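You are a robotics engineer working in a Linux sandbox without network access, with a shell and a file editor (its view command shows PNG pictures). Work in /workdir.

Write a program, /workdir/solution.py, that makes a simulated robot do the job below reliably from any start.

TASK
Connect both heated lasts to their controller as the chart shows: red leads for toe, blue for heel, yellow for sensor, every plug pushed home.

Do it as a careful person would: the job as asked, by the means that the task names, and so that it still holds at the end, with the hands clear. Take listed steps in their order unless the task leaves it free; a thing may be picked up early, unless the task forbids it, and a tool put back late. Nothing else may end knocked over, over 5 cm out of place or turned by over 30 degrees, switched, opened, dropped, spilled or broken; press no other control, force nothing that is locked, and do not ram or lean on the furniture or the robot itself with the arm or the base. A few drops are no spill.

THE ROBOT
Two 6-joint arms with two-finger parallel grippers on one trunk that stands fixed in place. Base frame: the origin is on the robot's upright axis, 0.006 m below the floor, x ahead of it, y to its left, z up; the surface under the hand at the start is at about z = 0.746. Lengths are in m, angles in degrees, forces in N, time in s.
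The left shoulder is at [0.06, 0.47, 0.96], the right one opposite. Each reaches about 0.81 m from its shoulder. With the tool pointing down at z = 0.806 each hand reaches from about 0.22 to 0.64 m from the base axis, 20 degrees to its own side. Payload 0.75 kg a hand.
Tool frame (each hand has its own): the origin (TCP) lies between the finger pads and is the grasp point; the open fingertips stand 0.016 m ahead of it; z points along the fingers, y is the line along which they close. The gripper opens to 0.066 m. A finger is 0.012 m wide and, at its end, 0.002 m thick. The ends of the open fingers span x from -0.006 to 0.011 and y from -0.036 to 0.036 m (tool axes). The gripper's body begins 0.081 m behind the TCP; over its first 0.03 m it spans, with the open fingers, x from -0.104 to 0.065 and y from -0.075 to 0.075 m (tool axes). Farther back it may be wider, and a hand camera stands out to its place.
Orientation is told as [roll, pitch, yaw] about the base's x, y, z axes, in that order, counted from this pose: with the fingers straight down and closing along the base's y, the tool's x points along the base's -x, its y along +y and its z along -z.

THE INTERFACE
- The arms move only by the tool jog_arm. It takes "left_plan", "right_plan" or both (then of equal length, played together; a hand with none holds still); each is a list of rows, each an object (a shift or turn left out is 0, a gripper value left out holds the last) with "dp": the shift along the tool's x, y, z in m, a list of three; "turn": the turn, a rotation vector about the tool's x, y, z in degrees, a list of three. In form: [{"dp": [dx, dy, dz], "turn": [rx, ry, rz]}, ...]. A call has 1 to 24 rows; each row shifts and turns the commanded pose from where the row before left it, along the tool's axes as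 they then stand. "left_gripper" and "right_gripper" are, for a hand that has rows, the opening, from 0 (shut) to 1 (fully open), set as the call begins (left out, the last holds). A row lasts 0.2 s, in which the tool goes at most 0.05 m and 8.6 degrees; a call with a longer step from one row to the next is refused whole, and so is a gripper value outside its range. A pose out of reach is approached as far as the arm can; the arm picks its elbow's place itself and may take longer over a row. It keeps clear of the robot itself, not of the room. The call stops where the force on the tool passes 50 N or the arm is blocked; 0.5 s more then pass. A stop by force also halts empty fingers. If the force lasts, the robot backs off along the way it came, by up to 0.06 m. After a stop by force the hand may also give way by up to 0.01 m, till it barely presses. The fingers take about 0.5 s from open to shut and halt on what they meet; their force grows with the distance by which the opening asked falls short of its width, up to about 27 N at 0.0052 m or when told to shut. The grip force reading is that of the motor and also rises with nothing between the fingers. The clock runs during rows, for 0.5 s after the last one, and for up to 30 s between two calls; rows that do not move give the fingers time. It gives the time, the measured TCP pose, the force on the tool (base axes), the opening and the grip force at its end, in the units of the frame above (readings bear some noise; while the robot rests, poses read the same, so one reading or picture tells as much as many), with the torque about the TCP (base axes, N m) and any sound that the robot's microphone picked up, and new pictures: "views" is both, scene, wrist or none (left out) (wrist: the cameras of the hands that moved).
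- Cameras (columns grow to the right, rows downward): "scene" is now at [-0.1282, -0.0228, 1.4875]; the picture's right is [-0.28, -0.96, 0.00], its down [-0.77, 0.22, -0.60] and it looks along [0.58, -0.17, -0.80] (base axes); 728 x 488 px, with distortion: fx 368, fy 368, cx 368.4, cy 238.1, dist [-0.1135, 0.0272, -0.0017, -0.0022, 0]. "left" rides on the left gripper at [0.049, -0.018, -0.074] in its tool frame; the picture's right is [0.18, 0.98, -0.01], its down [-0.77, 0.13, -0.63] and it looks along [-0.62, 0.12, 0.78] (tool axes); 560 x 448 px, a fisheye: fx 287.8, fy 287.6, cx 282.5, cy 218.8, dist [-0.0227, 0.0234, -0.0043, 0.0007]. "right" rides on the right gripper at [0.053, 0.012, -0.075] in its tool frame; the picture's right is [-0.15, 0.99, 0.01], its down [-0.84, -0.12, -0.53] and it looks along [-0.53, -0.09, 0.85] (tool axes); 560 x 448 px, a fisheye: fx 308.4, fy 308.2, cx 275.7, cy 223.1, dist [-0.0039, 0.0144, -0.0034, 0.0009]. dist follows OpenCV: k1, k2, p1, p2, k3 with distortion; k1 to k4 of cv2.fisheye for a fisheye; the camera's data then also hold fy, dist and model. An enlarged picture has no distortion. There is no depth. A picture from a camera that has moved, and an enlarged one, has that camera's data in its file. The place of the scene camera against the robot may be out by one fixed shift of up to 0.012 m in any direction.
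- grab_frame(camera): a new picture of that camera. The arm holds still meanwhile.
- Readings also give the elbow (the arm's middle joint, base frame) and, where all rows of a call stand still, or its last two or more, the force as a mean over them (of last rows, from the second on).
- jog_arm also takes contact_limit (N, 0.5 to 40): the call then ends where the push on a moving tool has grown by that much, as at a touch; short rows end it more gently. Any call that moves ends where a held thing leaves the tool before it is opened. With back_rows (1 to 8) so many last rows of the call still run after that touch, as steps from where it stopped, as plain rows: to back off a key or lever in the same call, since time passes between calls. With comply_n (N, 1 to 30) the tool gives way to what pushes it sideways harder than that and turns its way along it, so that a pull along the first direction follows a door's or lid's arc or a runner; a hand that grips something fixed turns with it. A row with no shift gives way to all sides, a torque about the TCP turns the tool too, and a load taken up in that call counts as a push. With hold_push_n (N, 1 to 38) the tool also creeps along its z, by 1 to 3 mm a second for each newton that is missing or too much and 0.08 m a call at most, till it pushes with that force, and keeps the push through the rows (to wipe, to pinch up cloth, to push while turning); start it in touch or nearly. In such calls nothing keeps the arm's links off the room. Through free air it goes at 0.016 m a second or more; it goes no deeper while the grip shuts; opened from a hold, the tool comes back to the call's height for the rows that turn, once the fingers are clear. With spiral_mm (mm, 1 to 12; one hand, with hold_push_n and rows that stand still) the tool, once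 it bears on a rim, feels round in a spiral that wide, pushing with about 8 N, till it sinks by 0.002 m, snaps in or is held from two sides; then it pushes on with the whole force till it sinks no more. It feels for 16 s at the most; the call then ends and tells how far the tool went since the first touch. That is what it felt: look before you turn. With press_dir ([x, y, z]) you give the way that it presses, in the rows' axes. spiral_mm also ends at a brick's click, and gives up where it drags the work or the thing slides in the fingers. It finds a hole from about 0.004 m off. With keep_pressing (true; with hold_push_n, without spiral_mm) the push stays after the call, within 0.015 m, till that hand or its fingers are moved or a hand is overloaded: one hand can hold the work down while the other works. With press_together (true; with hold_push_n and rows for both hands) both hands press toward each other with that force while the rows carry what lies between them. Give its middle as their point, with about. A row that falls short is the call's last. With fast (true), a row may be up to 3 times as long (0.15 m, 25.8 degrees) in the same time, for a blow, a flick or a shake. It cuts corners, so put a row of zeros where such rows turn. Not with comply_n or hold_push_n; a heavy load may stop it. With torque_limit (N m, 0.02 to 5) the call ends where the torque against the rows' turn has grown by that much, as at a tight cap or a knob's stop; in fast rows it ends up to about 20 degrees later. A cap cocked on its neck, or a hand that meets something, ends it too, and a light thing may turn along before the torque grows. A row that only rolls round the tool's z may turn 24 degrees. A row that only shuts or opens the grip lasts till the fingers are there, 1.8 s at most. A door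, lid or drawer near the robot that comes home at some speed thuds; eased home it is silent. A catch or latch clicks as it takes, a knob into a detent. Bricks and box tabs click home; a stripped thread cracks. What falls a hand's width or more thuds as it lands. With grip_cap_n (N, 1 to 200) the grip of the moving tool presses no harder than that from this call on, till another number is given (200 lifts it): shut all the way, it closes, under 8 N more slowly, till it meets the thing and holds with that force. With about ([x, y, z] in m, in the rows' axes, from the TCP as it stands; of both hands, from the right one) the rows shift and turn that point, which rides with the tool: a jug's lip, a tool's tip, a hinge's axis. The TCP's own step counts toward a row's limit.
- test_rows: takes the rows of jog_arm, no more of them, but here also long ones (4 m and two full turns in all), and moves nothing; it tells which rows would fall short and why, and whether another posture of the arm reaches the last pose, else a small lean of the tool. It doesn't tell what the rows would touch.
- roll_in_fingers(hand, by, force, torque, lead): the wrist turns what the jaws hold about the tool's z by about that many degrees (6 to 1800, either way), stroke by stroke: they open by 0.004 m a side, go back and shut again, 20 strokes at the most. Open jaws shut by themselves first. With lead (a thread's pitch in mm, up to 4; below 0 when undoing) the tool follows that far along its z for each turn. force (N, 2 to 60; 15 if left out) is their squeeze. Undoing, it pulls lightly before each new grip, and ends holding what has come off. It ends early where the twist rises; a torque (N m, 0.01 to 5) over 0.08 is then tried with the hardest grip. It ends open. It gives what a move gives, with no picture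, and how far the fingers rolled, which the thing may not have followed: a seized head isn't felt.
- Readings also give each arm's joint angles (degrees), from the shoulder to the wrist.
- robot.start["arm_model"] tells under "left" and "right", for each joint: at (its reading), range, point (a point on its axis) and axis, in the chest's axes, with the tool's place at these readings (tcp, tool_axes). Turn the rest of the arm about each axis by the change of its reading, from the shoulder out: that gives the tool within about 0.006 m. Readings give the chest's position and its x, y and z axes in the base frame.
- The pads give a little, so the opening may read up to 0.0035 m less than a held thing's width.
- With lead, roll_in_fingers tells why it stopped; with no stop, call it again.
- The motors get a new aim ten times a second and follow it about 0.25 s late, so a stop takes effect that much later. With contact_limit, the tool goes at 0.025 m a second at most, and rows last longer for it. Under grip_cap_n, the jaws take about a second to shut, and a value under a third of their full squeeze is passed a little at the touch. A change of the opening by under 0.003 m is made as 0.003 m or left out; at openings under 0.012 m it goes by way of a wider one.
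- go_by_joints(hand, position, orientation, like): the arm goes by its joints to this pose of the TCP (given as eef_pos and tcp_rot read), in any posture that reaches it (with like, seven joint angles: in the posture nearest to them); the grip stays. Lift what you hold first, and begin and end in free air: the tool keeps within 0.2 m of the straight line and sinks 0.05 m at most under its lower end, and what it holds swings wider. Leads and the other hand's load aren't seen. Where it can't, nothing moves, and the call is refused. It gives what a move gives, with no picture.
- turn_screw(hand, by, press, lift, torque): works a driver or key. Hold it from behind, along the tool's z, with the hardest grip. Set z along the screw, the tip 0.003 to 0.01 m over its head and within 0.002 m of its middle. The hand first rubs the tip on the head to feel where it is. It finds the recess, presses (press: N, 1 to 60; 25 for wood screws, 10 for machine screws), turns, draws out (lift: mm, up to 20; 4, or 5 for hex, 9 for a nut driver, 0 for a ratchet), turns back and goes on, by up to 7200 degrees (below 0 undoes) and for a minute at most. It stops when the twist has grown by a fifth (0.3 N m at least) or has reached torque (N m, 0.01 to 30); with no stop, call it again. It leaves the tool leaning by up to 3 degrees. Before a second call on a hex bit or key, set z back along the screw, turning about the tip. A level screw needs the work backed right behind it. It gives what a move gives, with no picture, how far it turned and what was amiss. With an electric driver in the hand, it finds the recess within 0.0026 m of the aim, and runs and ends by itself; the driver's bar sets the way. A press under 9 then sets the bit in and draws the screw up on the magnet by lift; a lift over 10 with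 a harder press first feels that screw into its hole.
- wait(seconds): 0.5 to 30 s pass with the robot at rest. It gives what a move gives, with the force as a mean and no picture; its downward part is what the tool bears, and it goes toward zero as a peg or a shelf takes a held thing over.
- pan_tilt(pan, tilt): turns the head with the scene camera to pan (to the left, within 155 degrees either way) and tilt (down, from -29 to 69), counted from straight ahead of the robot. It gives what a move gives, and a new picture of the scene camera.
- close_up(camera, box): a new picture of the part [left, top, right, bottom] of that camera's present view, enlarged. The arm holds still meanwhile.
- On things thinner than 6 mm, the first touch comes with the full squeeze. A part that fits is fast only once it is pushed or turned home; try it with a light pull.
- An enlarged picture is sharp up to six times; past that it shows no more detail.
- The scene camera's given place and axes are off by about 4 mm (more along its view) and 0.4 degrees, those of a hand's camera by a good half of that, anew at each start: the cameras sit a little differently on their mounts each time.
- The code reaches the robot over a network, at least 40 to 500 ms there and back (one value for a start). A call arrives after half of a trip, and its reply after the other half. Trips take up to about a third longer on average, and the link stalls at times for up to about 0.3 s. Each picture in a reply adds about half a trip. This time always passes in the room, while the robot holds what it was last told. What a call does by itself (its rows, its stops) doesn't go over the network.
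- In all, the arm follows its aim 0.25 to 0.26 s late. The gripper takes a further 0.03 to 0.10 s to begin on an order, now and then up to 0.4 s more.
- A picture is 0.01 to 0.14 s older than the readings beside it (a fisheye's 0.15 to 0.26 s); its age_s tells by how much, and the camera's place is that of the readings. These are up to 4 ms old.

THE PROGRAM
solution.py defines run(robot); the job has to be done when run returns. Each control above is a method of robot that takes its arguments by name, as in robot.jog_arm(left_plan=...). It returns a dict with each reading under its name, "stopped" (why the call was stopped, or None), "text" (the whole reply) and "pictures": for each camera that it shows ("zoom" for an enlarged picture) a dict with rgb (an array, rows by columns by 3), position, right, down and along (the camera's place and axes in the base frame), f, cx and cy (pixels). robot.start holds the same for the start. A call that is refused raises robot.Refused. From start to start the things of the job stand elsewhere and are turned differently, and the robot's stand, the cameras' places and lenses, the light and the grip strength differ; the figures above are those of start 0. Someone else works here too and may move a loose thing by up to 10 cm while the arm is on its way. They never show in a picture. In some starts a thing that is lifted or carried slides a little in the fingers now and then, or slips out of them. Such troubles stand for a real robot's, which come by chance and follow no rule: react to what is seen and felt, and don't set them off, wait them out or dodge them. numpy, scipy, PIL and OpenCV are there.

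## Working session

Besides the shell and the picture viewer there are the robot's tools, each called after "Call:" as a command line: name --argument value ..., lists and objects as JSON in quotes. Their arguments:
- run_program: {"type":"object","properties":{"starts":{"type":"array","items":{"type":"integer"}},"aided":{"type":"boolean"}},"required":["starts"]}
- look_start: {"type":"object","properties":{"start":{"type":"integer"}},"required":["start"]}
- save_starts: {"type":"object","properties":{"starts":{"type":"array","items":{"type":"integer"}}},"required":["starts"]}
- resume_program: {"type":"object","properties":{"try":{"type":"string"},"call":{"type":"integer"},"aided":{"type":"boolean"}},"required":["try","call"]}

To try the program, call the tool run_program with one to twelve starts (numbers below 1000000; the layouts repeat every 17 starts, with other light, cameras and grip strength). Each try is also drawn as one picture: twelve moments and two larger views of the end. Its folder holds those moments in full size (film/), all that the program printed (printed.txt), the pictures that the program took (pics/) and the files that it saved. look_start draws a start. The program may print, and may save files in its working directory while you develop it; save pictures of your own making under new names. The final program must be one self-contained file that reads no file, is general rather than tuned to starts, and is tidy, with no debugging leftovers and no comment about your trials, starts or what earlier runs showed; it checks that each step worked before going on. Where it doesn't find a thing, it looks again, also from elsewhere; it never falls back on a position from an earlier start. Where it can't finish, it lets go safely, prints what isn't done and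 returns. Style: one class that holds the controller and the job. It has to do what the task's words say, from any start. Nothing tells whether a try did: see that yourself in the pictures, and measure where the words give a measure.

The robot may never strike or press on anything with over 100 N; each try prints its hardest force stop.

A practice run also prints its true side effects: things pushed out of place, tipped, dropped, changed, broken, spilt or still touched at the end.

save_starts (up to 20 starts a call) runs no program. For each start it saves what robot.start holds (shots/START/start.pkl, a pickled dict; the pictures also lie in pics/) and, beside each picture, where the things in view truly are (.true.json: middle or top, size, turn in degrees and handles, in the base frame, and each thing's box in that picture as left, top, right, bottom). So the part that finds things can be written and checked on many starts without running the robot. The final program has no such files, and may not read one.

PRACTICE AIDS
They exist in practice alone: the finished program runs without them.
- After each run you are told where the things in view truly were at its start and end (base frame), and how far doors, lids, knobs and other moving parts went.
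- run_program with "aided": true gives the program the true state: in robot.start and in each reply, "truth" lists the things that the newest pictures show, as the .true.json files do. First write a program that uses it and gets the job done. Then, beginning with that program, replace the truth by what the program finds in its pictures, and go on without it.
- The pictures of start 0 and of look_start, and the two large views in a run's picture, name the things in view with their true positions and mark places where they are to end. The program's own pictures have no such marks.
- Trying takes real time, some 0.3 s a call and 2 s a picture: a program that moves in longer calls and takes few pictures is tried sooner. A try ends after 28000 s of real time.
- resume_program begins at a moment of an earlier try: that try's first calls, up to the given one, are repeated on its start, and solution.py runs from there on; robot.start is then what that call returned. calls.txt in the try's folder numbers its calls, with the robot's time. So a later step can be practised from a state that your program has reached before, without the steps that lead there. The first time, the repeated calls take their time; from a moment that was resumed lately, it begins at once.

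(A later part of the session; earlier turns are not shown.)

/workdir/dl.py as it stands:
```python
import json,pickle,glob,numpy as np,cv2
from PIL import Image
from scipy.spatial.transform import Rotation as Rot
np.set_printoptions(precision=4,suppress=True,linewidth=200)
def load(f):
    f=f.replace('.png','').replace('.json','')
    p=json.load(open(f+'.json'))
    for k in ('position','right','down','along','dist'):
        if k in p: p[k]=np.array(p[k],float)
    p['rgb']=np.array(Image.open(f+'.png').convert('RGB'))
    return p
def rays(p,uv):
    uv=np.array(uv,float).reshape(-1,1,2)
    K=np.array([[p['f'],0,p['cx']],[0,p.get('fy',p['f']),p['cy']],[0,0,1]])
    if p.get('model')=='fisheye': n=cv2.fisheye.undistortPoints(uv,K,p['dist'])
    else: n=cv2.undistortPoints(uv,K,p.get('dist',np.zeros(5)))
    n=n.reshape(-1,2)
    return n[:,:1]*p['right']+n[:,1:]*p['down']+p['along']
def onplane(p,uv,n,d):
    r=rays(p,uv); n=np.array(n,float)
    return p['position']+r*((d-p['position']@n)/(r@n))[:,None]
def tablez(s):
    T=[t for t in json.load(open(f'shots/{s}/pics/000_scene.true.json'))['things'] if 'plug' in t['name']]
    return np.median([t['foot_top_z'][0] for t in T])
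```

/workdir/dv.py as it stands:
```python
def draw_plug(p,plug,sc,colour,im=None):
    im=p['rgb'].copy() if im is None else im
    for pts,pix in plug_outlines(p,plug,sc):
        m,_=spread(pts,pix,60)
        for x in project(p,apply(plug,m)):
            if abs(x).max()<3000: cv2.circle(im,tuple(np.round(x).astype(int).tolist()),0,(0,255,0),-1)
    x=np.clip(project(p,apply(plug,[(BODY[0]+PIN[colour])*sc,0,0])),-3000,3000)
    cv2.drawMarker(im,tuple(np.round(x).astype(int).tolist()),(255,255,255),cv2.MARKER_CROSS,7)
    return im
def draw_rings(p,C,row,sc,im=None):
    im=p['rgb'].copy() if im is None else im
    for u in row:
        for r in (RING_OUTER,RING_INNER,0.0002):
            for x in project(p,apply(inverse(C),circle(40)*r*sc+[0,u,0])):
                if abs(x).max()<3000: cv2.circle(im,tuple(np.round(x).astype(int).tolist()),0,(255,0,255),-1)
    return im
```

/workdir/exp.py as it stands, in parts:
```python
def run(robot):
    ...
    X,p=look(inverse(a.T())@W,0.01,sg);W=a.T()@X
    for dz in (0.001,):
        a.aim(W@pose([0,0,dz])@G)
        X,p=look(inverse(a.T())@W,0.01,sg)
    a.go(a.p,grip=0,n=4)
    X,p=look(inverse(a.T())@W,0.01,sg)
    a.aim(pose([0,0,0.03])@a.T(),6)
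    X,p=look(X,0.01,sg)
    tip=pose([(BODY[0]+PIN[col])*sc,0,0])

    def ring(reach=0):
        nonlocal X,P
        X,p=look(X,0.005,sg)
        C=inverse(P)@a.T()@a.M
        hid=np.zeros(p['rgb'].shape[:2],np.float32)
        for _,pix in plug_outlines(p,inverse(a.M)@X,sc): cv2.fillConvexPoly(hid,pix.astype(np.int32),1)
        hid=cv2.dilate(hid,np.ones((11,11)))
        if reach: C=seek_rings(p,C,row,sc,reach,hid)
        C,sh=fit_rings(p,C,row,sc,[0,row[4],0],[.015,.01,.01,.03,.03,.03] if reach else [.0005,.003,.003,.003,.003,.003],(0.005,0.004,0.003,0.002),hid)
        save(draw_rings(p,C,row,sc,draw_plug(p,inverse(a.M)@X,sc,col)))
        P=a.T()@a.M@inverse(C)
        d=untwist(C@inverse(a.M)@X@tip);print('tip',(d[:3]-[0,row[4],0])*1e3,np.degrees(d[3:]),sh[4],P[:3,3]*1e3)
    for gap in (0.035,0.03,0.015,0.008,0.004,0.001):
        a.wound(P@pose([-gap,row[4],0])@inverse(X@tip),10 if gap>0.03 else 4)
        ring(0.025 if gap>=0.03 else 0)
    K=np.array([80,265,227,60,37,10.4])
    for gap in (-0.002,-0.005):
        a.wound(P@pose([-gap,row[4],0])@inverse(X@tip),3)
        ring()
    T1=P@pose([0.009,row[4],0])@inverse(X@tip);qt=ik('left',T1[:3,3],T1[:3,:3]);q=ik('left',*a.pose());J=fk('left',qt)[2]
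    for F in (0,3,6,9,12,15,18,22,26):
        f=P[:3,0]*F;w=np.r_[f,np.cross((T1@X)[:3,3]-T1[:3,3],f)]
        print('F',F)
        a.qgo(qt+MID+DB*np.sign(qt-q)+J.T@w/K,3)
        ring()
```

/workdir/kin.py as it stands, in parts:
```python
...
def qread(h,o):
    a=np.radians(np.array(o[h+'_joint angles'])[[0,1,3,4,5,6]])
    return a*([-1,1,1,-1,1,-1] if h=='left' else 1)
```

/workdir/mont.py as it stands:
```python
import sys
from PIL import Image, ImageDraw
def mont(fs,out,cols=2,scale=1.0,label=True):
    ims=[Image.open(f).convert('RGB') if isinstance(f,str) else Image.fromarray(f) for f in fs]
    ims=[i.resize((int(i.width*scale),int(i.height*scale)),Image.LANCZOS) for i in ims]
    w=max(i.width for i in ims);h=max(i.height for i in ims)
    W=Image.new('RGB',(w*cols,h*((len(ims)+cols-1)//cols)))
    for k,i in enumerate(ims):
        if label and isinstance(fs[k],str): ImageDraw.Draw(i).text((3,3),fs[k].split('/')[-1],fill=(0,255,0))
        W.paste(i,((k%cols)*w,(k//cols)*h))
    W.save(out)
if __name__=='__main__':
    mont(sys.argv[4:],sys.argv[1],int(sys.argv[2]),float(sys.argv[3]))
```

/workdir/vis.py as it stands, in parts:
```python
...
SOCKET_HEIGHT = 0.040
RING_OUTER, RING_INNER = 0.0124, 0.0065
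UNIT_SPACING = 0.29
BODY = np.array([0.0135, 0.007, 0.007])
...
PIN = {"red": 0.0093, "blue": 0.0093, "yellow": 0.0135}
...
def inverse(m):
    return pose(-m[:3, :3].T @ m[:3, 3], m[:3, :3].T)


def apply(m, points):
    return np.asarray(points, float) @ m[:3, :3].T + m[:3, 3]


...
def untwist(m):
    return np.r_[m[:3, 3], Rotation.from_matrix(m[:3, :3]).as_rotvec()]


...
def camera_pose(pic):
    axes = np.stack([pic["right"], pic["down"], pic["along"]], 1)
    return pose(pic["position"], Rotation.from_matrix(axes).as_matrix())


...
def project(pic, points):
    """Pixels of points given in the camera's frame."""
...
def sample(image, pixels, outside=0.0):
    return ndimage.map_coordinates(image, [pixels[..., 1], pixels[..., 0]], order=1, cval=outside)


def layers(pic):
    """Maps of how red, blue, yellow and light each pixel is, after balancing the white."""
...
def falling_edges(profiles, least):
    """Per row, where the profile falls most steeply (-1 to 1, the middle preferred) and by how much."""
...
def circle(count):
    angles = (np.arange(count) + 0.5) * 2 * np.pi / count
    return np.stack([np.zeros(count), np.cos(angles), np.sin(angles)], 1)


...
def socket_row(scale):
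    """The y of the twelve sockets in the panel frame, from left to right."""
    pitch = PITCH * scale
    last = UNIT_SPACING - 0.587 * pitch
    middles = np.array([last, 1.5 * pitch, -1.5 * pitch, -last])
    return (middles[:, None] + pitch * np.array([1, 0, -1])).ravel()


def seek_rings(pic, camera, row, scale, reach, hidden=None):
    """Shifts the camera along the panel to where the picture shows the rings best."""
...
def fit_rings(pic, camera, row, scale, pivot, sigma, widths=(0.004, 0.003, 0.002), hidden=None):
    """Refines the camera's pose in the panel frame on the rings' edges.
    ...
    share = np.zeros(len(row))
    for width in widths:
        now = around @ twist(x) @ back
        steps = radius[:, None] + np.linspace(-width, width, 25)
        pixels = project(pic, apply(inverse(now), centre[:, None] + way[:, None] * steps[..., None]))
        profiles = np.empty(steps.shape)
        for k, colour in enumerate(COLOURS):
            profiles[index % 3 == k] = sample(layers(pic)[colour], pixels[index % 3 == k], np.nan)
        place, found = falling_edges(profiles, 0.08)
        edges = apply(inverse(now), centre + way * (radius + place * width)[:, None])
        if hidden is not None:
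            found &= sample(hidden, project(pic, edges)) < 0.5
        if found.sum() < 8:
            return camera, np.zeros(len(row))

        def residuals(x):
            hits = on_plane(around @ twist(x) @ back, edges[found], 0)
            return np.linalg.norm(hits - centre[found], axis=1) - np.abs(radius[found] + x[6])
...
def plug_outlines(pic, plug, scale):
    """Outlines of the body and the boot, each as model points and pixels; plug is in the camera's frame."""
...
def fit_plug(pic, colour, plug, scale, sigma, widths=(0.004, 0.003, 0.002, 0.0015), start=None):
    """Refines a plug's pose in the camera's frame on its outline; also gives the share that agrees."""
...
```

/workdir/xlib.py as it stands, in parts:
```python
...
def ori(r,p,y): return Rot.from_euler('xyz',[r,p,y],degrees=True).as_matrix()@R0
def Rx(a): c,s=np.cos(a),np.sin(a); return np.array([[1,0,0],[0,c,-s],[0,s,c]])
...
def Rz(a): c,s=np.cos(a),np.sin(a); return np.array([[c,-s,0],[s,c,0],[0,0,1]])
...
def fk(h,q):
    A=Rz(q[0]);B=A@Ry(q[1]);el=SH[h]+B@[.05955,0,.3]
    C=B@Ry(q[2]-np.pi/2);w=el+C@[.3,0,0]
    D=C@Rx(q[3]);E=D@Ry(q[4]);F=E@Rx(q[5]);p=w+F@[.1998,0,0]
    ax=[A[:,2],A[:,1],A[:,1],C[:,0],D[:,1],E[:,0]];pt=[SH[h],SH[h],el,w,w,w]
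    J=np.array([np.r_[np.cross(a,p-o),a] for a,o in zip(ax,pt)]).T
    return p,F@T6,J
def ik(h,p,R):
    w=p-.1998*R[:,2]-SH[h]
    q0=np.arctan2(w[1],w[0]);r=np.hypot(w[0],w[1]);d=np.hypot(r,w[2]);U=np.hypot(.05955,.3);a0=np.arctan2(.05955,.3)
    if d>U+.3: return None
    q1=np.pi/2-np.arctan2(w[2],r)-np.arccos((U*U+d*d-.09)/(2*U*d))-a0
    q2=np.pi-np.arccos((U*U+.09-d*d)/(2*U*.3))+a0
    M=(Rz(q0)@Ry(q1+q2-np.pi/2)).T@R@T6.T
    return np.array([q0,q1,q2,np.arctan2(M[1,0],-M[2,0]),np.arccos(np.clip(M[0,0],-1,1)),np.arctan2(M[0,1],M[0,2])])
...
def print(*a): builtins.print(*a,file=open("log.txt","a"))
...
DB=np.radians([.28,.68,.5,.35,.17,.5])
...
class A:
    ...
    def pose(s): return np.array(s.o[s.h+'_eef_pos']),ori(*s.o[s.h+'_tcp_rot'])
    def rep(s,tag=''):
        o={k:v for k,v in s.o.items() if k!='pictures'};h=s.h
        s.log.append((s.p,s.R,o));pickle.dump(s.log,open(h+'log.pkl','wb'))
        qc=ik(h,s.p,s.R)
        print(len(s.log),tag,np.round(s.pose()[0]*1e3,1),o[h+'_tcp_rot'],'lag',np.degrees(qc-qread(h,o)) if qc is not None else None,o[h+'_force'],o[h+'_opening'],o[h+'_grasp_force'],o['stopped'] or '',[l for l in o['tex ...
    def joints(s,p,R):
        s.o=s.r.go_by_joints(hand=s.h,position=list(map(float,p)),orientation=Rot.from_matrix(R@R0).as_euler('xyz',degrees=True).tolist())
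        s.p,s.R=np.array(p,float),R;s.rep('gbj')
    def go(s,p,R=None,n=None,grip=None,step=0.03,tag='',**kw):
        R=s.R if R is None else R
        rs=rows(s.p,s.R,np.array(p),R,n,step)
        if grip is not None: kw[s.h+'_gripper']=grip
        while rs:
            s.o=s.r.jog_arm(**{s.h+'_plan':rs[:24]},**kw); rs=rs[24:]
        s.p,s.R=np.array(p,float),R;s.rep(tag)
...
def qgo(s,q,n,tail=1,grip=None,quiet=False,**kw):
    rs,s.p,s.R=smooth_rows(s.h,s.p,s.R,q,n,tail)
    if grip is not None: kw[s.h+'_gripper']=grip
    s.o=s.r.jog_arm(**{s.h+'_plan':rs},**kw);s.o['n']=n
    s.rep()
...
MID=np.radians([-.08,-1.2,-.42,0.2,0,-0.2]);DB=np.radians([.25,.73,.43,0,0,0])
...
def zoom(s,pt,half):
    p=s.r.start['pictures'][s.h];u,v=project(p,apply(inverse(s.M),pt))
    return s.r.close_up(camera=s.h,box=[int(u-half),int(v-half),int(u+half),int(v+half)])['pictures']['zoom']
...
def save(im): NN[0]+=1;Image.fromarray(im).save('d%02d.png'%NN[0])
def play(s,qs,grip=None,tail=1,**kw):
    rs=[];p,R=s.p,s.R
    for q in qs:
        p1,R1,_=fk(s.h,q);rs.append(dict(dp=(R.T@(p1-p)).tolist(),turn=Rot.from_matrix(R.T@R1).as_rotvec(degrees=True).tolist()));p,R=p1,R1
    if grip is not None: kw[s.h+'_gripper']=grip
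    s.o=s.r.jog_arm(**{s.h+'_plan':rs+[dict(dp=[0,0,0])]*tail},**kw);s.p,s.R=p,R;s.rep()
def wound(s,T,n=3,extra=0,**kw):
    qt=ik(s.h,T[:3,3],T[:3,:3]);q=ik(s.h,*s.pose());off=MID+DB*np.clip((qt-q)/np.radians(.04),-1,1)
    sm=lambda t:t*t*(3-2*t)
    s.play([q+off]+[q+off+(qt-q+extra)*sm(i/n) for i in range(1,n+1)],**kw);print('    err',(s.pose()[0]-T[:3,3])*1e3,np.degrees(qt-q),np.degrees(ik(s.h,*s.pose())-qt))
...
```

View /workdir/runs/009_start25/film.png

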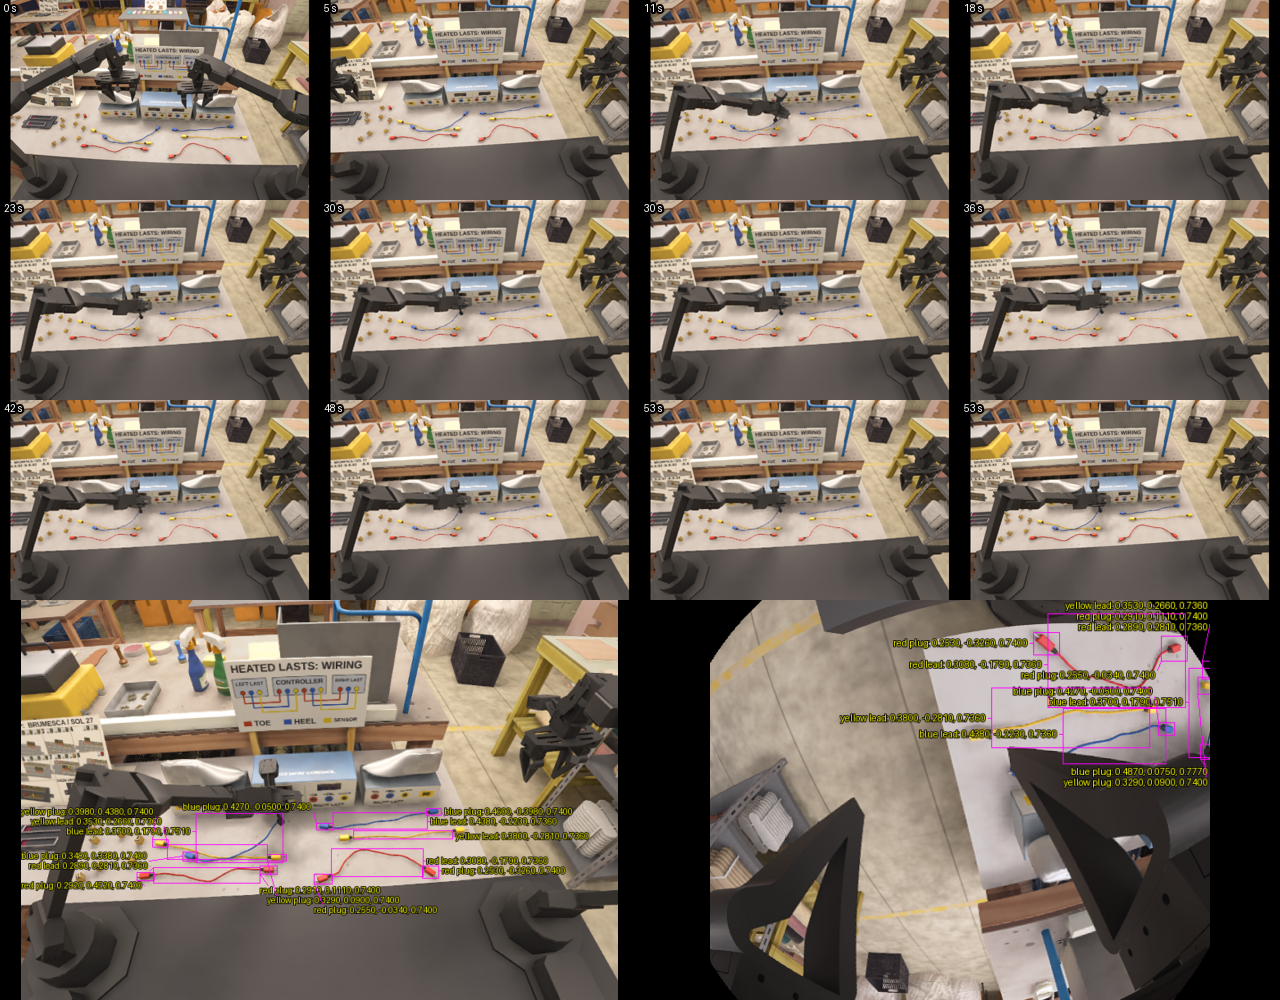

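```bash
cd /workdir && cat > exp2.py <<'EOF'
def run(robot):
    a=A(robot,'left');b=A(robot,'right')
    P,sc=pickle.loads(PK);row=socket_row(sc)
    a.p,a.R=pickle.loads(CMD)
    S=apply(P,[0,row[4],0])
    # right hand looks from the side
    b.joints(S+[-0.07,-0.16,0.06],ori(40,-10,0))
    pr=robot.grab_frame(camera='right')['pictures']['right']
    def side():
        u,v=project(pr,apply(inverse(camera_pose(pr)),S))
        save(robot.close_up(camera='right',box=[int(u-45),int(v-45),int(u+45),int(v+45)])['pictures']['zoom']['rgb'])
    side()
    K=np.array([80,265,227,60,37,10.4])
    q0=ik('left',a.p,a.R);J=fk('left',q0)[2]
    for F in (5,10,15,20,25,30,35,0):
        f=P[:3,0]*F;w=np.r_[f,np.cross([0.006,0,-0.0095],f)]
        print('F',F)
        a.qgo(q0+J.T@w/K,4)
        side();print([t['centre'] for t in a.o['truth'] if t['name']=='blue plug'])
    a.go(a.p,grip=0.45,n=3);side()
    a.wound(pose([-0.03,0,0.06])@a.T(),6);side()
    print([t['centre'] for t in a.o['truth'] if t['name']=='blue plug'])
EOF
python - <<'EOF'
import pickle
L=pickle.load(open('/workdir/runs/009_start25/leftlog.pkl','rb'))
open('/workdir/dat.py','w').write('PK=%r\nCMD=%r\n'%(open('/workdir/runs/009_start25/panel.pkl','rb').read(),pickle.dumps(L[16][:2])))
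EOF
cat vis.py dv.py xlib.py dat.py exp2.py > solution.py
```

```text
(no output)
```

Call:
resume_program --try "runs/009_start25" --call 36 --aided true

```text
start 25: the program crashed; ended at 59 s after 22 calls; force stops 0; side effects: the hand isn't clear of wj left heel lead b; picture: runs/010_start25/film.png
truly, at the start (base frame, m): red lead middle [0.289, 0.281, 0.736]; red plug middle [0.292, 0.452, 0.74], turned -110.0 degrees; red plug middle [0.291, 0.111, 0.74], turned -79.0 degrees; blue lead middle [0.348, 0.193, 0.738]; blue plug middle [0.357, 0.354, 0.74], turned -127.0 degrees; blue plug middle [0.433, 0.048, 0.74], turned 94.0 degrees; yellow lead middle [0.349, 0.268, 0.736]; yellow plug middle [0.398, 0.438, 0.74], turned -37.0 degrees; yellow plug middle [0.33, 0.093, 0.74], turned -105.0 degrees; red lead middle [0.308, -0.179, 0.736]; red plug middle [0.255, -0.034, 0.74], turned -11.0 degrees; red plug middle [0.253, -0.326, 0.74], turned -169.0 degrees; blue lead middle [0.438, -0.223, 0.736]; blue plug middle [0.427, -0.05, 0.74], turned -70.0 degrees; blue plug middle [0.46, -0.398, 0.74], turned -165.0 degrees; yellow lead middle [0.38, -0.281, 0.736]
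truly, at the end (base frame, m): red lead middle [0.289, 0.281, 0.736]; red plug middle [0.292, 0.452, 0.74], turned -110.0 degrees; red plug middle [0.291, 0.111, 0.74], turned -79.0 degrees; blue lead middle [0.348, 0.149, 0.738]; blue plug middle [0.343, 0.317, 0.74], turned -113.0 degrees; blue plug middle [0.419, -0.007, 0.74], turned 133.0 degrees; yellow lead middle [0.353, 0.266, 0.736]; yellow plug middle [0.398, 0.438, 0.74], turned -72.0 degrees; yellow plug middle [0.315, 0.092, 0.74], turned -118.0 degrees; red lead middle [0.308, -0.179, 0.736]; red plug middle [0.255, -0.034, 0.74], turned -11.0 degrees; red plug middle [0.253, -0.326, 0.74], turned -169.0 degrees; blue lead middle [0.438, -0.223, 0.736]; blue plug middle [0.427, -0.05, 0.74], turned -70.0 degrees; blue plug middle [0.46, -0.398, 0.74], turned -165.0 degrees; yellow lead middle [0.38, -0.281, 0.736]
Traceback (most recent call last):
  File "solution.py", line 525, in run
    a.wound(pose([-0.03,0,0.06])@a.T(),6);side()
    ~~~~~~~^^^^^^^^^^^^^^^^^^^^^^^^^^^^^^
  File "solution.py", line 501, in wound
    s.play([q+off]+[q+off+(qt-q+extra)*sm(i/n) for i in range(1,n+1)],**kw);print('    err',(s.pose()[0]-T[:3,3])*1e3,np.degrees(qt-q),np.degrees(ik(s.h,*s.pose())-qt))
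    ~~~~~~^^^^^^^^^^^^^^^^^^^^^^^^^^^^^^^^^^^^^^^^^^^^^^^^^^^^^^^^^^^^^^^^^
  File "solution.py", line 497, in play
    s.o=s.r.jog_arm(**{s.h+'_plan':rs+[dict(dp=[0,0,0])]*tail},**kw);s.p,s.R=p,R;s.rep()
        ~~~~~~~~~~~^^^^^^^^^^^^^^^^^^^^^^^^^^^^^^^^^^^^^^^^^^^^^^^^^
Refused: row 1 steps farther than a row can; nothing moved
```

```bash
cd /workdir && cut -c1-230 runs/010_start25/log.txt; python mont.py v/m.png 4 0.55 runs/010_start25/d*.png runs/010_start25/film/11*
```

```text
1 gbj [434.4 -84.1 828.9] [38.9, -8.8, 0.5] lag [ 0.14 -0.43 -0.78  0.98 -0.53 -0.49] [-6.2, -4.5, 2.8] 0.066 0.1  []
F 5
1  [482.7  81.3 788. ] [-3.0, -36.0, 0.5] lag [ 2.31 -2.39 -0.67  1.32  0.44 -0.67] [1.2, -10.9, -10.4] 0.0138 33.0  []
[[0.348, 0.338, 0.74], [0.481, 0.074, 0.776], [0.427, -0.05, 0.74], [0.46, -0.398, 0.74]]
F 10
2  [482.9  81.  788.1] [-3.1, -36.0, 0.7] lag [ 3.69 -2.5  -0.94  1.69  0.38 -0.45] [-3.1, -11.9, -10.8] 0.0138 33.1  []
[[0.348, 0.338, 0.74], [0.482, 0.074, 0.776], [0.427, -0.05, 0.74], [0.46, -0.398, 0.74]]
F 15
3  [484.5  80.9 788. ] [-3.1, -36.2, 0.3] lag [ 4.88 -2.61 -1.22  1.85  0.72 -0.64] [-7.4, -9.6, -10.1] 0.0138 33.0  []
[[0.348, 0.338, 0.74], [0.483, 0.075, 0.776], [0.427, -0.05, 0.74], [0.46, -0.398, 0.74]]
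F 20
4  [486.   81.  788.5] [-3.2, -36.4, 0.2] lag [ 6.16 -2.82 -1.39  2.02  0.86 -0.52] [-10.5, -9.4, -10.9] 0.0138 33.0  []
[[0.348, 0.338, 0.74], [0.485, 0.075, 0.777], [0.427, -0.05, 0.74], [0.46, -0.398, 0.74]]
F 25
5  [489.3  81.2 789.4] [-3.5, -36.9, 0.1] lag [ 7.25 -2.92 -1.57  1.79  1.3  -0.41] [-10.8, -13.7, -13.5] 0.0138 32.7  ['heard: snap']
[[0.348, 0.338, 0.74], [0.488, 0.075, 0.777], [0.427, -0.05, 0.74], [0.46, -0.398, 0.74]]
F 30
6  [489.5  83.  790. ] [-3.4, -36.9, 0.0] lag [ 8.53 -2.83 -2.24  2.15  1.34 -0.39] [-3.4, 5.4, 0.3] 0.0138 32.8 stopped in row 4 (left hand): the arm was blocked; the commanded pose is now the measured one ['stops so far: 1', 'st
[[0.348, 0.338, 0.74], [0.488, 0.075, 0.778], [0.427, -0.05, 0.74], [0.46, -0.398, 0.74]]
F 35
7  [489.7  82.4 790.1] [-3.5, -36.9, 0.2] lag [ 9.92 -3.04 -2.31  2.62  1.28 -0.18] [-6.6, 2.5, 0.7] 0.0138 33.1  ['stops so far: 1']
[[0.348, 0.338, 0.74], [0.488, 0.075, 0.778], [0.427, -0.05, 0.74], [0.46, -0.398, 0.74]]
F 0
8  [417.5  27.2 780.7] [-3.9, -34.3, -6.3] lag [ 9.02 -2.38 -1.09  2.66  1.1  -0.58] [-0.1, -0.6, 3.1] 0.0138 33.1  ['heard: pop', 'stops so far: 1']
[[0.343, 0.316, 0.74], [0.415, 0.018, 0.768], [0.427, -0.05, 0.74], [0.46, -0.398, 0.74]]
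9  [417.1  27.4 780. ] [-3.8, -34.0, -6.6] lag [ 9.02 -2.38 -1.09  3.16  1.2  -1.28] [0.0, -3.3, 3.6] 0.0299 0.0  ['stops so far: 1']
```

View /workdir/v/m.png

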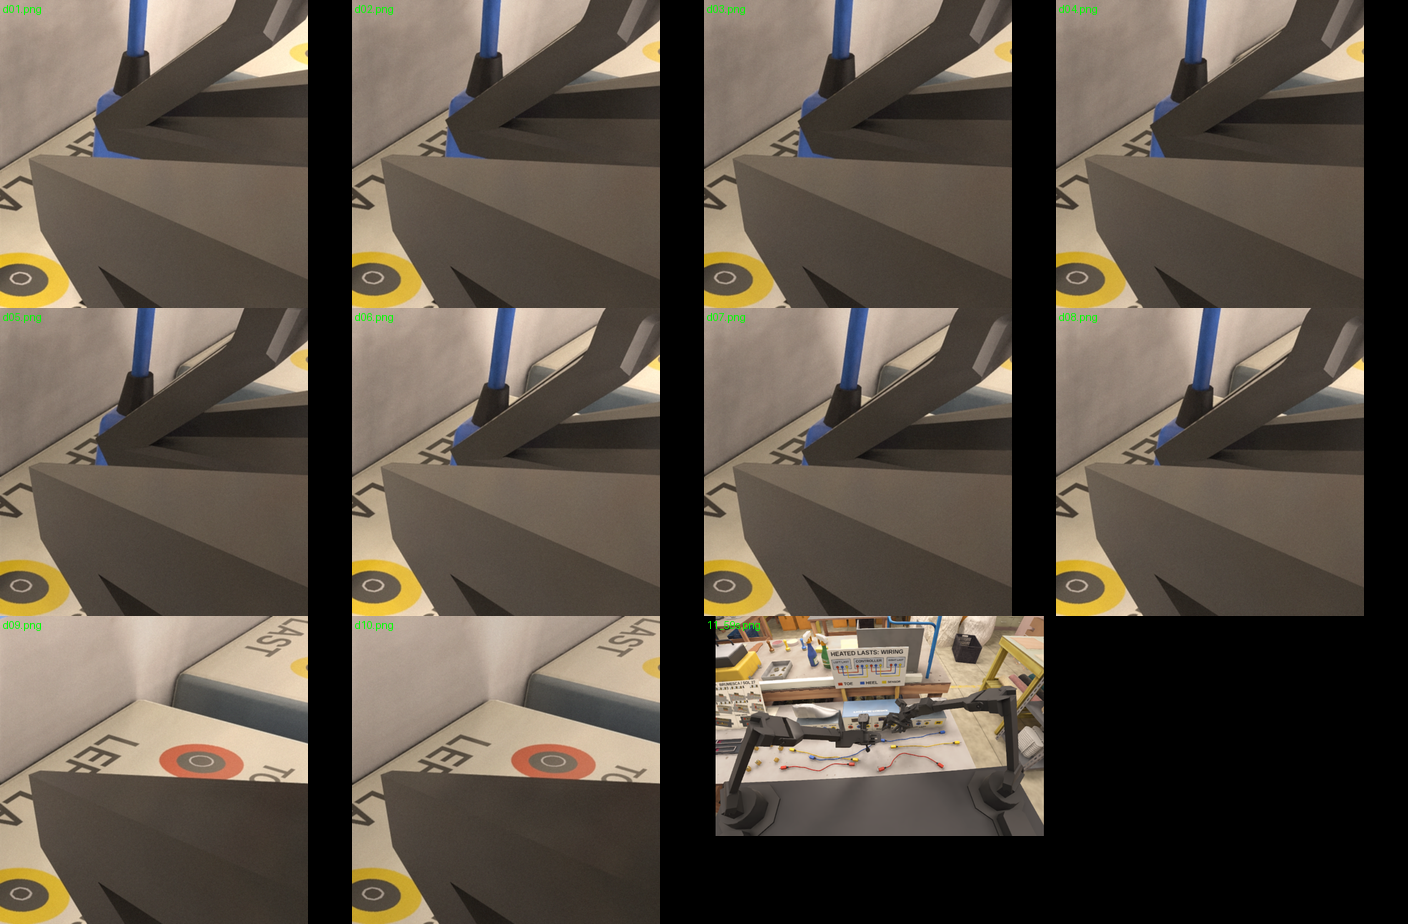

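```bash
cd /workdir
cat > an7.py <<'EOF'
import pickle,glob
from vis import *
from dl import load
from kin import *
np.set_printoptions(precision=3,suppress=True,linewidth=200)
P,sc=pickle.load(open('runs/009_start25/panel.pkl','rb'));row=socket_row(sc);print(sc,P[:3,3],apply(P,[0,row[4],0]))
for n in (18,20,22):
    p=load('runs/009_start25/pics/%03d_zoom'%n)
    C=inverse(P)@camera_pose(p)
    hid=np.zeros(p['rgb'].shape[:2],np.float32);hid[:385]=1
    C=seek_rings(p,C,row,sc,0.025,hid)
    C,sh=fit_rings(p,C,row,sc,[0,row[4],0],[.015,.01,.01,.03,.03,.03],(0.005,0.004,0.003,0.002),hid)
    print(n,sh[3:6],C[:3,3]-[0,row[4],0],p['f'])
    rr=np.arange(0.001,0.0145,0.0001)
    sp=circle(64);sp=sp[sp[:,2]>0.3]
    pix=project(p,apply(inverse(C),sp[:,None]*rr[None,:,None]*sc+[0,row[4],0]))
    rgb=np.stack([np.median(sample(p['rgb'][...,k].astype(float),pix),0) for k in range(3)],1)
    nl=np.median(sample(layers(p)['blue'],pix),0)
    if n==20:
        for i in list(range(48,70,2))+list(range(106,124,2)): print('%.1f'%(rr[i]*1e3),rgb[i],'%.2f'%nl[i])
EOF
python an7.py; python mont.py v/m.png 2 1 runs/009_start25/d11.png runs/009_start25/pics/020_zoom.png; ls runs/006_start25/pics runs/006_start9/pics | grep png | tr '\n' ' '
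```

```text
1.0369950178858955 [0.51  0.009 0.778] [0.51  0.081 0.778]
18 [0.    0.    0.547] [-0.14   0.03   0.031] 865.0
20 [0.    0.719 0.   ] [-0.148 -0.008  0.037] 865.0
5.8 [46.909 43.824 43.627] 0.10
6.0 [46.575 43.631 43.927] 0.10
6.2 [46.837 44.743 44.783] 0.12
6.4 [45.302 43.771 44.435] 0.14
6.6 [45.521 43.422 47.087] 0.20
6.8 [42.206 44.629 58.06 ] 0.36
7.0 [44.17  54.899 85.258] 0.51
7.2 [ 47.911  65.873 115.359] 0.60
7.4 [ 44.052  68.561 128.707] 0.66
7.6 [ 42.528  68.013 132.074] 0.67
7.8 [ 42.546  69.011 132.171] 0.67
11.6 [ 40.277  68.819 132.035] 0.61
11.8 [ 51.669  70.399 125.48 ] 0.51
12.0 [ 85.515  96.948 128.755] 0.31
12.2 [146.993 141.464 147.037] 0.14
12.4 [171.101 159.576 147.516] 0.02
12.6 [174.028 159.541 141.989] -0.01
12.8 [174.929 159.556 140.267] -0.03
13.0 [175.18  159.987 139.967] -0.03
13.2 [174.647 159.59  139.233] -0.04
000_left.png 000_right.png 000_scene.png 003_scene.png 004_zoom.png 005_zoom.png 007_left.png 008_left.png 010_left.png 011_left.png 012_left.png 013_left.png 015_left.png 016_left.png 017_left.png 018_left.png 020_left.png 021_left.png 022_left.png 023_left.png 025_left.png 026_left.png 027_left.png 028_left.png 030_left.png 031_left.png 032_left.png 033_left.png 035_left.png 036_left.png 037_left.png 182_left.png 184_left.png 185_left.png 186_left.png 188_left.png 189_left.png 190_left.png 191_left.png 193_left.png 194_left.png 000_left.png 000_right.png 000_scene.png 003_scene.png 004_zoom.png 005_zoom.png 007_left.png 008_left.png 010_left.png 011_left.png 012_left.png 013_left.png 015_left.png 016_left.png 017_left.png 018_left.png 020_left.png 021_left.png 022_left.png 023_left.png 025_left.png 026_left.png 027_left.png 028_left.png 030_left.png 031_left.png 032_left.png 033_left.png 035_left.png 036_left.png 037_left.png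 Traceback (most recent call last):
  File "/workdir/an7.py", line 8, in <module>
    p=load('runs/009_start25/pics/%03d_zoom'%n)
  File "/workdir/dl.py", line 7, in load
    p=json.load(open(f+'.json'))
                ~~~~^^^^^^^^^^^
FileNotFoundError: [Errno 2] No such file or directory: 'runs/009_start25/pics/022_zoom.json'
```

View /workdir/v/m.png

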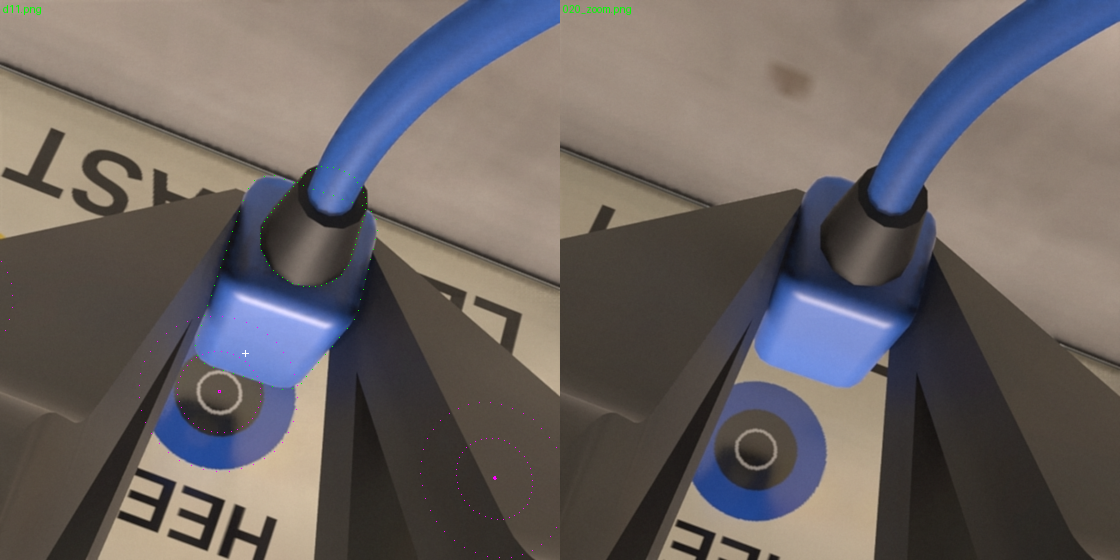

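```bash
cd /workdir && python - <<'EOF'
s=open('vis.py').read()
s=s.replace('RING_OUTER, RING_INNER = 0.0124, 0.0065','RING_OUTER, RING_INNER = 0.0125, 0.00725')
s=s.replace('''        place, found = falling_edges(profiles, 0.08)
        edges''','''        light = sample(layers(pic)["light"], pixels) + 0.08
        place, found = falling_edges(profiles * light / light.max(1, keepdims=True), 0.06)
        edges''')
open('vis.py','w').write(s)
s=open('xlib.py').read()
s=s.replace("**kw);s.p,s.R=p,R;s.rep()","**kw);s.p,s.R=(p,R) if not s.o['stopped'] else s.pose();s.rep()")
open('xlib.py','w').write(s)
s=open('exp.py').read()
s=s[:s.index("    tip=pose")]+'''    tip=pose([(BODY[0]+PIN[col])*sc,0,0])
    X0=X
    def ring(reach=0):
        nonlocal X,P
        p=a.zoom(X0[:3,3],90)
        X1,s1=fit_plug(p,col,inverse(a.M)@X0,sc,[.003,.0005,.002,.01,.05,.01],(0.002,0.0015));X=a.M@X1
        C=inverse(P)@a.T()@a.M
        hid=np.zeros(p['rgb'].shape[:2],np.float32)
        for _,pix in plug_outlines(p,inverse(a.M)@X,sc): cv2.fillConvexPoly(hid,pix.astype(np.int32),1)
        hid=cv2.dilate(hid,np.ones((11,11)))
        if reach: C=seek_rings(p,C,row,sc,reach,hid)
        C,sh=fit_rings(p,C,row,sc,[0,row[4],0],[.015,.01,.01,.01,.01,.01] if reach else [.0003,.003,.003,.003,.003,.003],(0.005,0.004,0.003,0.002),hid)
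        save(draw_rings(p,C,row,sc,draw_plug(p,inverse(a.M)@X,sc,col)))
        P=a.T()@a.M@inverse(C)
        d=untwist(C@inverse(a.M)@X@tip);e=untwist(inverse(X0)@X)
        print('tip',(d[:3]-[0,row[4],0])*1e3,np.degrees(d[3:]),round(sh[4],2),round(s1,2),P[:3,3]*1e3,e[:3]*1e3,np.degrees(e[3:]),[t['centre'] for t in a.o['truth'] if t['name']=='blue plug' and t['centre'][2]>.75])
    K=np.array([75,200,200,60,37,10.4])
    for dy,dz,roll,yaw in ((0,0,0,0),(0,0,-30,0),(0.002,0,0,0),(0.003,0,0,0),(0,0.002,0,0),(0,0.003,0,0),(0,0,0,8)):
        print('CASE',dy,dz,roll,yaw)
        tgt=lambda gap:P@pose([-gap,row[4]+dy,dz],Rz(np.radians(yaw))@Rx(np.radians(roll)))@inverse(X@tip)
        for gap in (0.035,0.03,0.012,0.002):
            a.wound(tgt(gap),10 if gap>0.03 else 4)
            ring(0.025 if gap>=0.03 else 0)
        a.wound(tgt(-0.004),3);ring()
        ok=False
        for F in (5,10,14,18,22,26):
            T1=pose(P[:3,0]*0.003)@a.T();qt=ik('left',T1[:3,3],T1[:3,:3]);q=ik('left',*a.pose());J=fk('left',qt)[2]
            f=P[:3,0]*F;w=np.r_[f,np.cross((T1@X)[:3,3]-T1[:3,3],f)]
            q0=ik('left',a.p,a.R);q1=qt+MID+DB*np.sign(qt-q)+J.T@w/K
            print('F',F);a.play([q0+(q1-q0)*t for t in (.33,.67,1)])
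            if 'snap' in a.o['text']: ok=True;break
        ring()
        print('RESULT',ok,F)
        for F in (0,-5,-10,-15,-20,-25):
            T1=pose(-P[:3,0]*0.003)@a.T();qt=ik('left',T1[:3,3],T1[:3,:3]);q=ik('left',*a.pose());J=fk('left',qt)[2]
            f=P[:3,0]*F;w=np.r_[f,np.cross((T1@X)[:3,3]-T1[:3,3],f)]
            q0=ik('left',a.p,a.R);q1=qt+MID+DB*np.sign(qt-q)+J.T@w/K
            print('F',F);a.play([q0+(q1-q0)*t for t in (.25,.5,.75,1)])
            if F==0: ring()
            if 'pop' in a.o['text'] or not ok: break
'''
open('exp.py','w').write(s)
EOF
cat vis.py dv.py xlib.py exp.py > solution.py
```

```text
(no output)
```

Call:
run_program --starts '[25]' --aided true

```text
start 25: the program crashed; ended at 40 s after 36 calls; force stops 0; side effects: wj left heel lead b is still touched; picture: runs/011_start25/film.png
truly, at the start (base frame, m): red lead middle [0.289, 0.281, 0.736]; red plug middle [0.292, 0.452, 0.74], turned -110.0 degrees; red plug middle [0.291, 0.111, 0.74], turned -79.0 degrees; blue lead middle [0.348, 0.193, 0.738]; blue plug middle [0.357, 0.354, 0.74], turned -127.0 degrees; blue plug middle [0.433, 0.048, 0.74], turned 94.0 degrees; yellow lead middle [0.349, 0.268, 0.736]; yellow plug middle [0.398, 0.438, 0.74], turned -37.0 degrees; yellow plug middle [0.33, 0.093, 0.74], turned -105.0 degrees; red lead middle [0.308, -0.179, 0.736]; red plug middle [0.255, -0.034, 0.74], turned -11.0 degrees; red plug middle [0.253, -0.326, 0.74], turned -169.0 degrees; blue lead middle [0.438, -0.223, 0.736]; blue plug middle [0.427, -0.05, 0.74], turned -70.0 degrees; blue plug middle [0.46, -0.398, 0.74], turned -165.0 degrees; yellow lead middle [0.38, -0.281, 0.736]
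truly, at the end (base frame, m): red lead middle [0.289, 0.281, 0.736]; red plug middle [0.292, 0.452, 0.74], turned -110.0 degrees; red plug middle [0.291, 0.111, 0.74], turned -79.0 degrees; blue lead middle [0.368, 0.169, 0.753]; blue plug middle [0.344, 0.33, 0.74], turned -110.0 degrees; blue plug middle [0.479, 0.064, 0.782], turned 85.0 degrees; yellow lead middle [0.354, 0.266, 0.736]; yellow plug middle [0.398, 0.438, 0.74], turned -59.0 degrees; yellow plug middle [0.329, 0.09, 0.74], turned -109.0 degrees; red lead middle [0.308, -0.179, 0.736]; red plug middle [0.255, -0.034, 0.74], turned -11.0 degrees; red plug middle [0.253, -0.326, 0.74], turned -169.0 degrees; blue lead middle [0.438, -0.223, 0.736]; blue plug middle [0.427, -0.05, 0.74], turned -70.0 degrees; blue plug middle [0.46, -0.398, 0.74], turned -165.0 degrees; yellow lead middle [0.38, -0.281, 0.736]
Traceback (most recent call last):
  File "solution.py", line 553, in run
    a.wound(tgt(gap),10 if gap>0.03 else 4)
    ~~~~~~~^^^^^^^^^^^^^^^^^^^^^^^^^^^^^^^^
  File "solution.py", line 502, in wound
    s.play([q+off]+[q+off+(qt-q+extra)*sm(i/n) for i in range(1,n+1)],**kw);print('    err',(s.pose()[0]-T[:3,3])*1e3,np.degrees(qt-q),np.degrees(ik(s.h,*s.pose())-qt))
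    ~~~~~~^^^^^^^^^^^^^^^^^^^^^^^^^^^^^^^^^^^^^^^^^^^^^^^^^^^^^^^^^^^^^^^^^
  File "solution.py", line 498, in play
    s.o=s.r.jog_arm(**{s.h+'_plan':rs+[dict(dp=[0,0,0])]*tail},**kw);s.p,s.R=(p,R) if not s.o['stopped'] else s.pose();s.rep()
        ~~~~~~~~~~~^^^^^^^^^^^^^^^^^^^^^^^^^^^^^^^^^^^^^^^^^^^^^^^^^
Refused: row 2 steps farther than a row can; nothing moved
```

```bash
cd /workdir && grep -E '^(tip|CASE|RESULT)|heard|stopped' runs/011_start25/log.txt | sed 's/  */ /g' | cut -c1-200
```

```text
CASE 0 0 0 0
tip [-38.73 1. -6.57] [0.15 0.39 0.15] 0.84 0.9 [512.56 8.88 782.98] [ 0.09 0.04 -0.02] [0.35 0.21 0.03] [[0.44, 0.075, 0.772]]
tip [-30.45 -0.69 -0.62] [-0.11 0.15 0.05] 0.66 0.84 [511.53 9.04 782.44] [-0.05 0.03 0.09] [0.26 0.07 0. ] [[0.448, 0.073, 0.778]]
tip [-13.55 0.55 -1.04] [-0.02 0.27 0.28] 0.52 0.82 [511.52 9.38 781.63] [-0.16 0.07 0.1 ] [0.27 0.09 0.19] [[0.466, 0.074, 0.777]]
tip [-3.19 -0.39 -1.2 ] [ 0.11 -0.19 0. ] 0.44 0.75 [511.52 9.15 780.95] [0.12 0.03 0. ] [ 0.48 -0.38 -0.05] [[0.476, 0.074, 0.776]]
tip [-0.19 -1.27 -2.47] [ 0.26 -0.19 0.08] 0.41 0.81 [511.51 9.01 780.62] [ 0.23 0.09 -0.06] [ 0.62 -0.48 0.13] [[0.479, 0.073, 0.775]]
18 [479.6 76.4 785.1] [-0.1, -33.6, -0.3] lag [ 0. 0. 0.07 0.17 -0.03 -0.18] [-6.5, 9.9, 2.8] 0.0138 32.5 stopped in row 4 (left hand): the arm was blocked; the commanded pose is now the measured one 
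tip [-0.51 -4.32 -5.24] [-0.57 0.23 0.51] 0.56 0.81 [511.46 9.14 780.92] [ 0.22 -0.06 -0.02] [-0.14 -1.06 0.12] [[0.479, 0.069, 0.772]]
RESULT False 26
tip [ -1.2 -10.46 7.3 ] [-1.7 0.17 0.81] 0.03 0.81 [511.49 10.01 777.63] [-0.15 0.04 -0.02] [-0.26 -0.23 0.61] [[0.479, 0.064, 0.782]]
CASE 0 0 -30 0
```

```bash
cd /workdir && grep -v '^plug' runs/011_start25/log.txt | sed 's/  */ /g' | cut -c1-170 | tail -36
```

```text
7 [434.8 61.3 776.9] [3.2, -32.1, -39.2] lag [ 0.1 -1.98 -0.04 0.06 -0.26 0.15] [5.4, -7.5, -7.2] 0.0138 33.6 []
 err [-1.4 -0.1 -1.1]
CASE 0 0 0 0
8 [442.4 81.5 785.7] [0.2, -34.6, -0.7] lag [-0.25 -0.53 -1.06 0. 0.29 0.32] [-4.9, 9.8, 4.4] 0.0138 33.3 []
 err [-0.86 0.28 -1.53] [ -4.41 2.21 -6.07 15.67 21.21 -48.82] [-0.04 0.05 0.27 0.27 -0.28 -0.61]
tip [-38.73 1. -6.57] [0.15 0.39 0.15] 0.84 0.9 [512.56 8.88 782.98] [ 0.09 0.04 -0.02] [0.35 0.21 0.03] [[0.44, 0.075, 0.772]]
9 [449.8 80.1 790.8] [0.0, -34.8, -0.7] lag [ 0.24 -1.82 -0.82 0.62 0. -0.41] [-2.8, 2.5, -4.6] 0.0138 32.7 []
 err [-1.25 -0.5 -1.28] [ 0.73 -0.03 -1.34 -0.65 0.29 1.78] [-0.11 0.11 -0. -0.2 -0.01 -0.02]
tip [-30.45 -0.69 -0.62] [-0.11 0.15 0.05] 0.66 0.84 [511.53 9.04 782.44] [-0.05 0.03 0.09] [0.26 0.07 0. ] [[0.448, 0.073, 0.778]]
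10 [466.8 81.5 789.7] [0.1, -34.7, -0.7] lag [ 0.2 -0.47 -1.13 0.36 0.2 -0.06] [-7.0, 9.0, 3.4] 0.0138 32.8 []
 err [-1.42 0.72 -1.72] [ 1.76 1.52 -3.2 -1.35 0.2 3.37] [-0.03 0.01 0.28 -0.13 -0.13 -0.15]
tip [-13.55 0.55 -1.04] [-0.02 0.27 0.28] 0.52 0.82 [511.52 9.38 781.63] [-0.16 0.07 0.1 ] [0.27 0.09 0.19] [[0.466, 0.074, 0.777]]
11 [476.9 80.5 788.8] [0.0, -34.7, -0.7] lag [ 0.28 -0.6 -0.82 0.57 -0.1 -0.23] [-7.2, 8.7, 2.0] 0.0138 32.5 []
 err [-1.4 -0.59 -1.84] [ 1. 0.96 -2.07 -0.66 0.04 2.08] [-0.11 0.19 -0.07 -0.3 0.05 -0.15]
tip [-3.19 -0.39 -1.2 ] [ 0.11 -0.19 0. ] 0.44 0.75 [511.52 9.15 780.95] [0.12 0.03 0. ] [ 0.48 -0.38 -0.05] [[0.476, 0.074, 0.776]]
12 [479.8 79.4 787.3] [0.0, -34.6, -0.8] lag [ 0.72 -0.53 -1.38 -0.33 0.11 0.71] [-10.1, 9.4, 2.7] 0.0138 33.0 []
 err [-4.32 -1.5 -2.84] [ 0.76 0.48 -1.39 -1.19 0.15 1.89] [-0.53 0.1 0.5 0.74 -0.11 -1.13]
tip [-0.19 -1.27 -2.47] [ 0.26 -0.19 0.08] 0.41 0.81 [511.51 9.01 780.62] [ 0.23 0.09 -0.06] [ 0.62 -0.48 0.13] [[0.479, 0.073, 0.775]]
F 5
13 [479.8 77.7 786.1] [-0.1, -34.1, -0.4] lag [ 1.95 -0.8 -1. 1.53 -0.49 -0.33] [-13.4, 8.0, 5.3] 0.0138 33.1 []
F 10
14 [479.8 76.7 785.1] [-0.1, -34.1, -0.6] lag [ 3.43 -0.72 -1.87 1.16 -0.2 0.05] [-24.8, 14.4, 5.9] 0.0138 32.6 []
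F 14
15 [479.6 75.8 784.8] [-0.3, -33.8, -0.4] lag [ 4.6 -0.76 -1.99 1.99 -0.55 -0.03] [-25.3, 9.3, 5.3] 0.0138 33.3 []
F 18
16 [479.6 75.3 784.7] [-0.4, -33.9, -0.2] lag [ 5.93 -0.89 -2.44 1.77 -0.66 0.59] [-31.3, 14.3, 5.5] 0.0138 32.7 []
F 22
17 [479.6 74.6 784.5] [-0.3, -33.7, -0.3] lag [ 7.07 -1.05 -2.57 2.76 -0.96 -0.25] [-38.7, 16.3, 6.4] 0.0138 33.1 []
F 26
18 [479.6 76.4 785.1] [-0.1, -33.6, -0.3] lag [ 0. 0. 0.07 0.17 -0.03 -0.18] [-6.5, 9.9, 2.8] 0.0138 32.5 stopped in row 4 (left hand): the arm was blocked; the commanded
tip [-0.51 -4.32 -5.24] [-0.57 0.23 0.51] 0.56 0.81 [511.46 9.14 780.92] [ 0.22 -0.06 -0.02] [-0.14 -1.06 0.12] [[0.479, 0.069, 0.772]]
RESULT False 26
F 0
19 [479.1 71.1 794.2] [-1.3, -34.5, 0.2] lag [-0.2 -1.33 0.6 -0.04 0.08 -0.07] [8.1, -10.1, -4.7] 0.0138 33.3 ['stops so far: 1']
tip [ -1.2 -10.46 7.3 ] [-1.7 0.17 0.81] 0.03 0.81 [511.49 10.01 777.63] [-0.15 0.04 -0.02] [-0.26 -0.23 0.61] [[0.479, 0.064, 0.782]]
CASE 0 0 -30 0
```

```bash
cd /workdir && cat > an8.py <<'EOF'
import pickle,glob
from kin import *
np.set_printoptions(precision=2,suppress=True,linewidth=200)
for f in sorted(glob.glob('runs/*/*log.pkl')):
    L=pickle.load(open(f,'rb'));h='left' if 'left' in f else 'right'
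    if len(L)<15: continue
    D=[];qp=None
    for p,R,o in L:
        q=ik(h,np.array(o[h+'_eef_pos']),ori(*o[h+'_tcp_rot']));qc=ik(h,p,R)
        if q is None or qc is None: qp=None;continue
        if qp is not None and not o['stopped']:
            pp,Rr,J=fk(h,q)
            D.append(np.r_[np.degrees(qc-q),np.degrees(q-qp),J[2],np.degrees(qread(h,o)-q)])
        qp=q
    D=np.array(D);print(f,len(D),'read-ik',D[:,18:].mean(0),D[:,18:].std(0))
    for j in range(6):
        m=(abs(D[:,6+j])>0.3)&(abs(D[:,0])<.8)
        A=np.c_[np.ones(m.sum()),np.sign(D[m,6+j]),D[m,12+j]]
        x=np.linalg.solve(A.T@A+np.diag([1e-3,1e-3,1e-3]),A.T@D[m,j]);print('  J',j+1,m.sum(),x,'sd %.2f'%np.std(A@x-D[m,j]),'lever %.2f %.2f'%(D[m,12+j].min(),D[m,12+j].max()))
EOF
python an8.py
```

```text
Traceback (most recent call last):
  File "/workdir/an8.py", line 15, in <module>
    D=np.array(D);print(f,len(D),'read-ik',D[:,18:].mean(0),D[:,18:].std(0))
                                           ~^^^^^^^
IndexError: too many indices for array: array is 1-dimensional, but 2 were indexed
```

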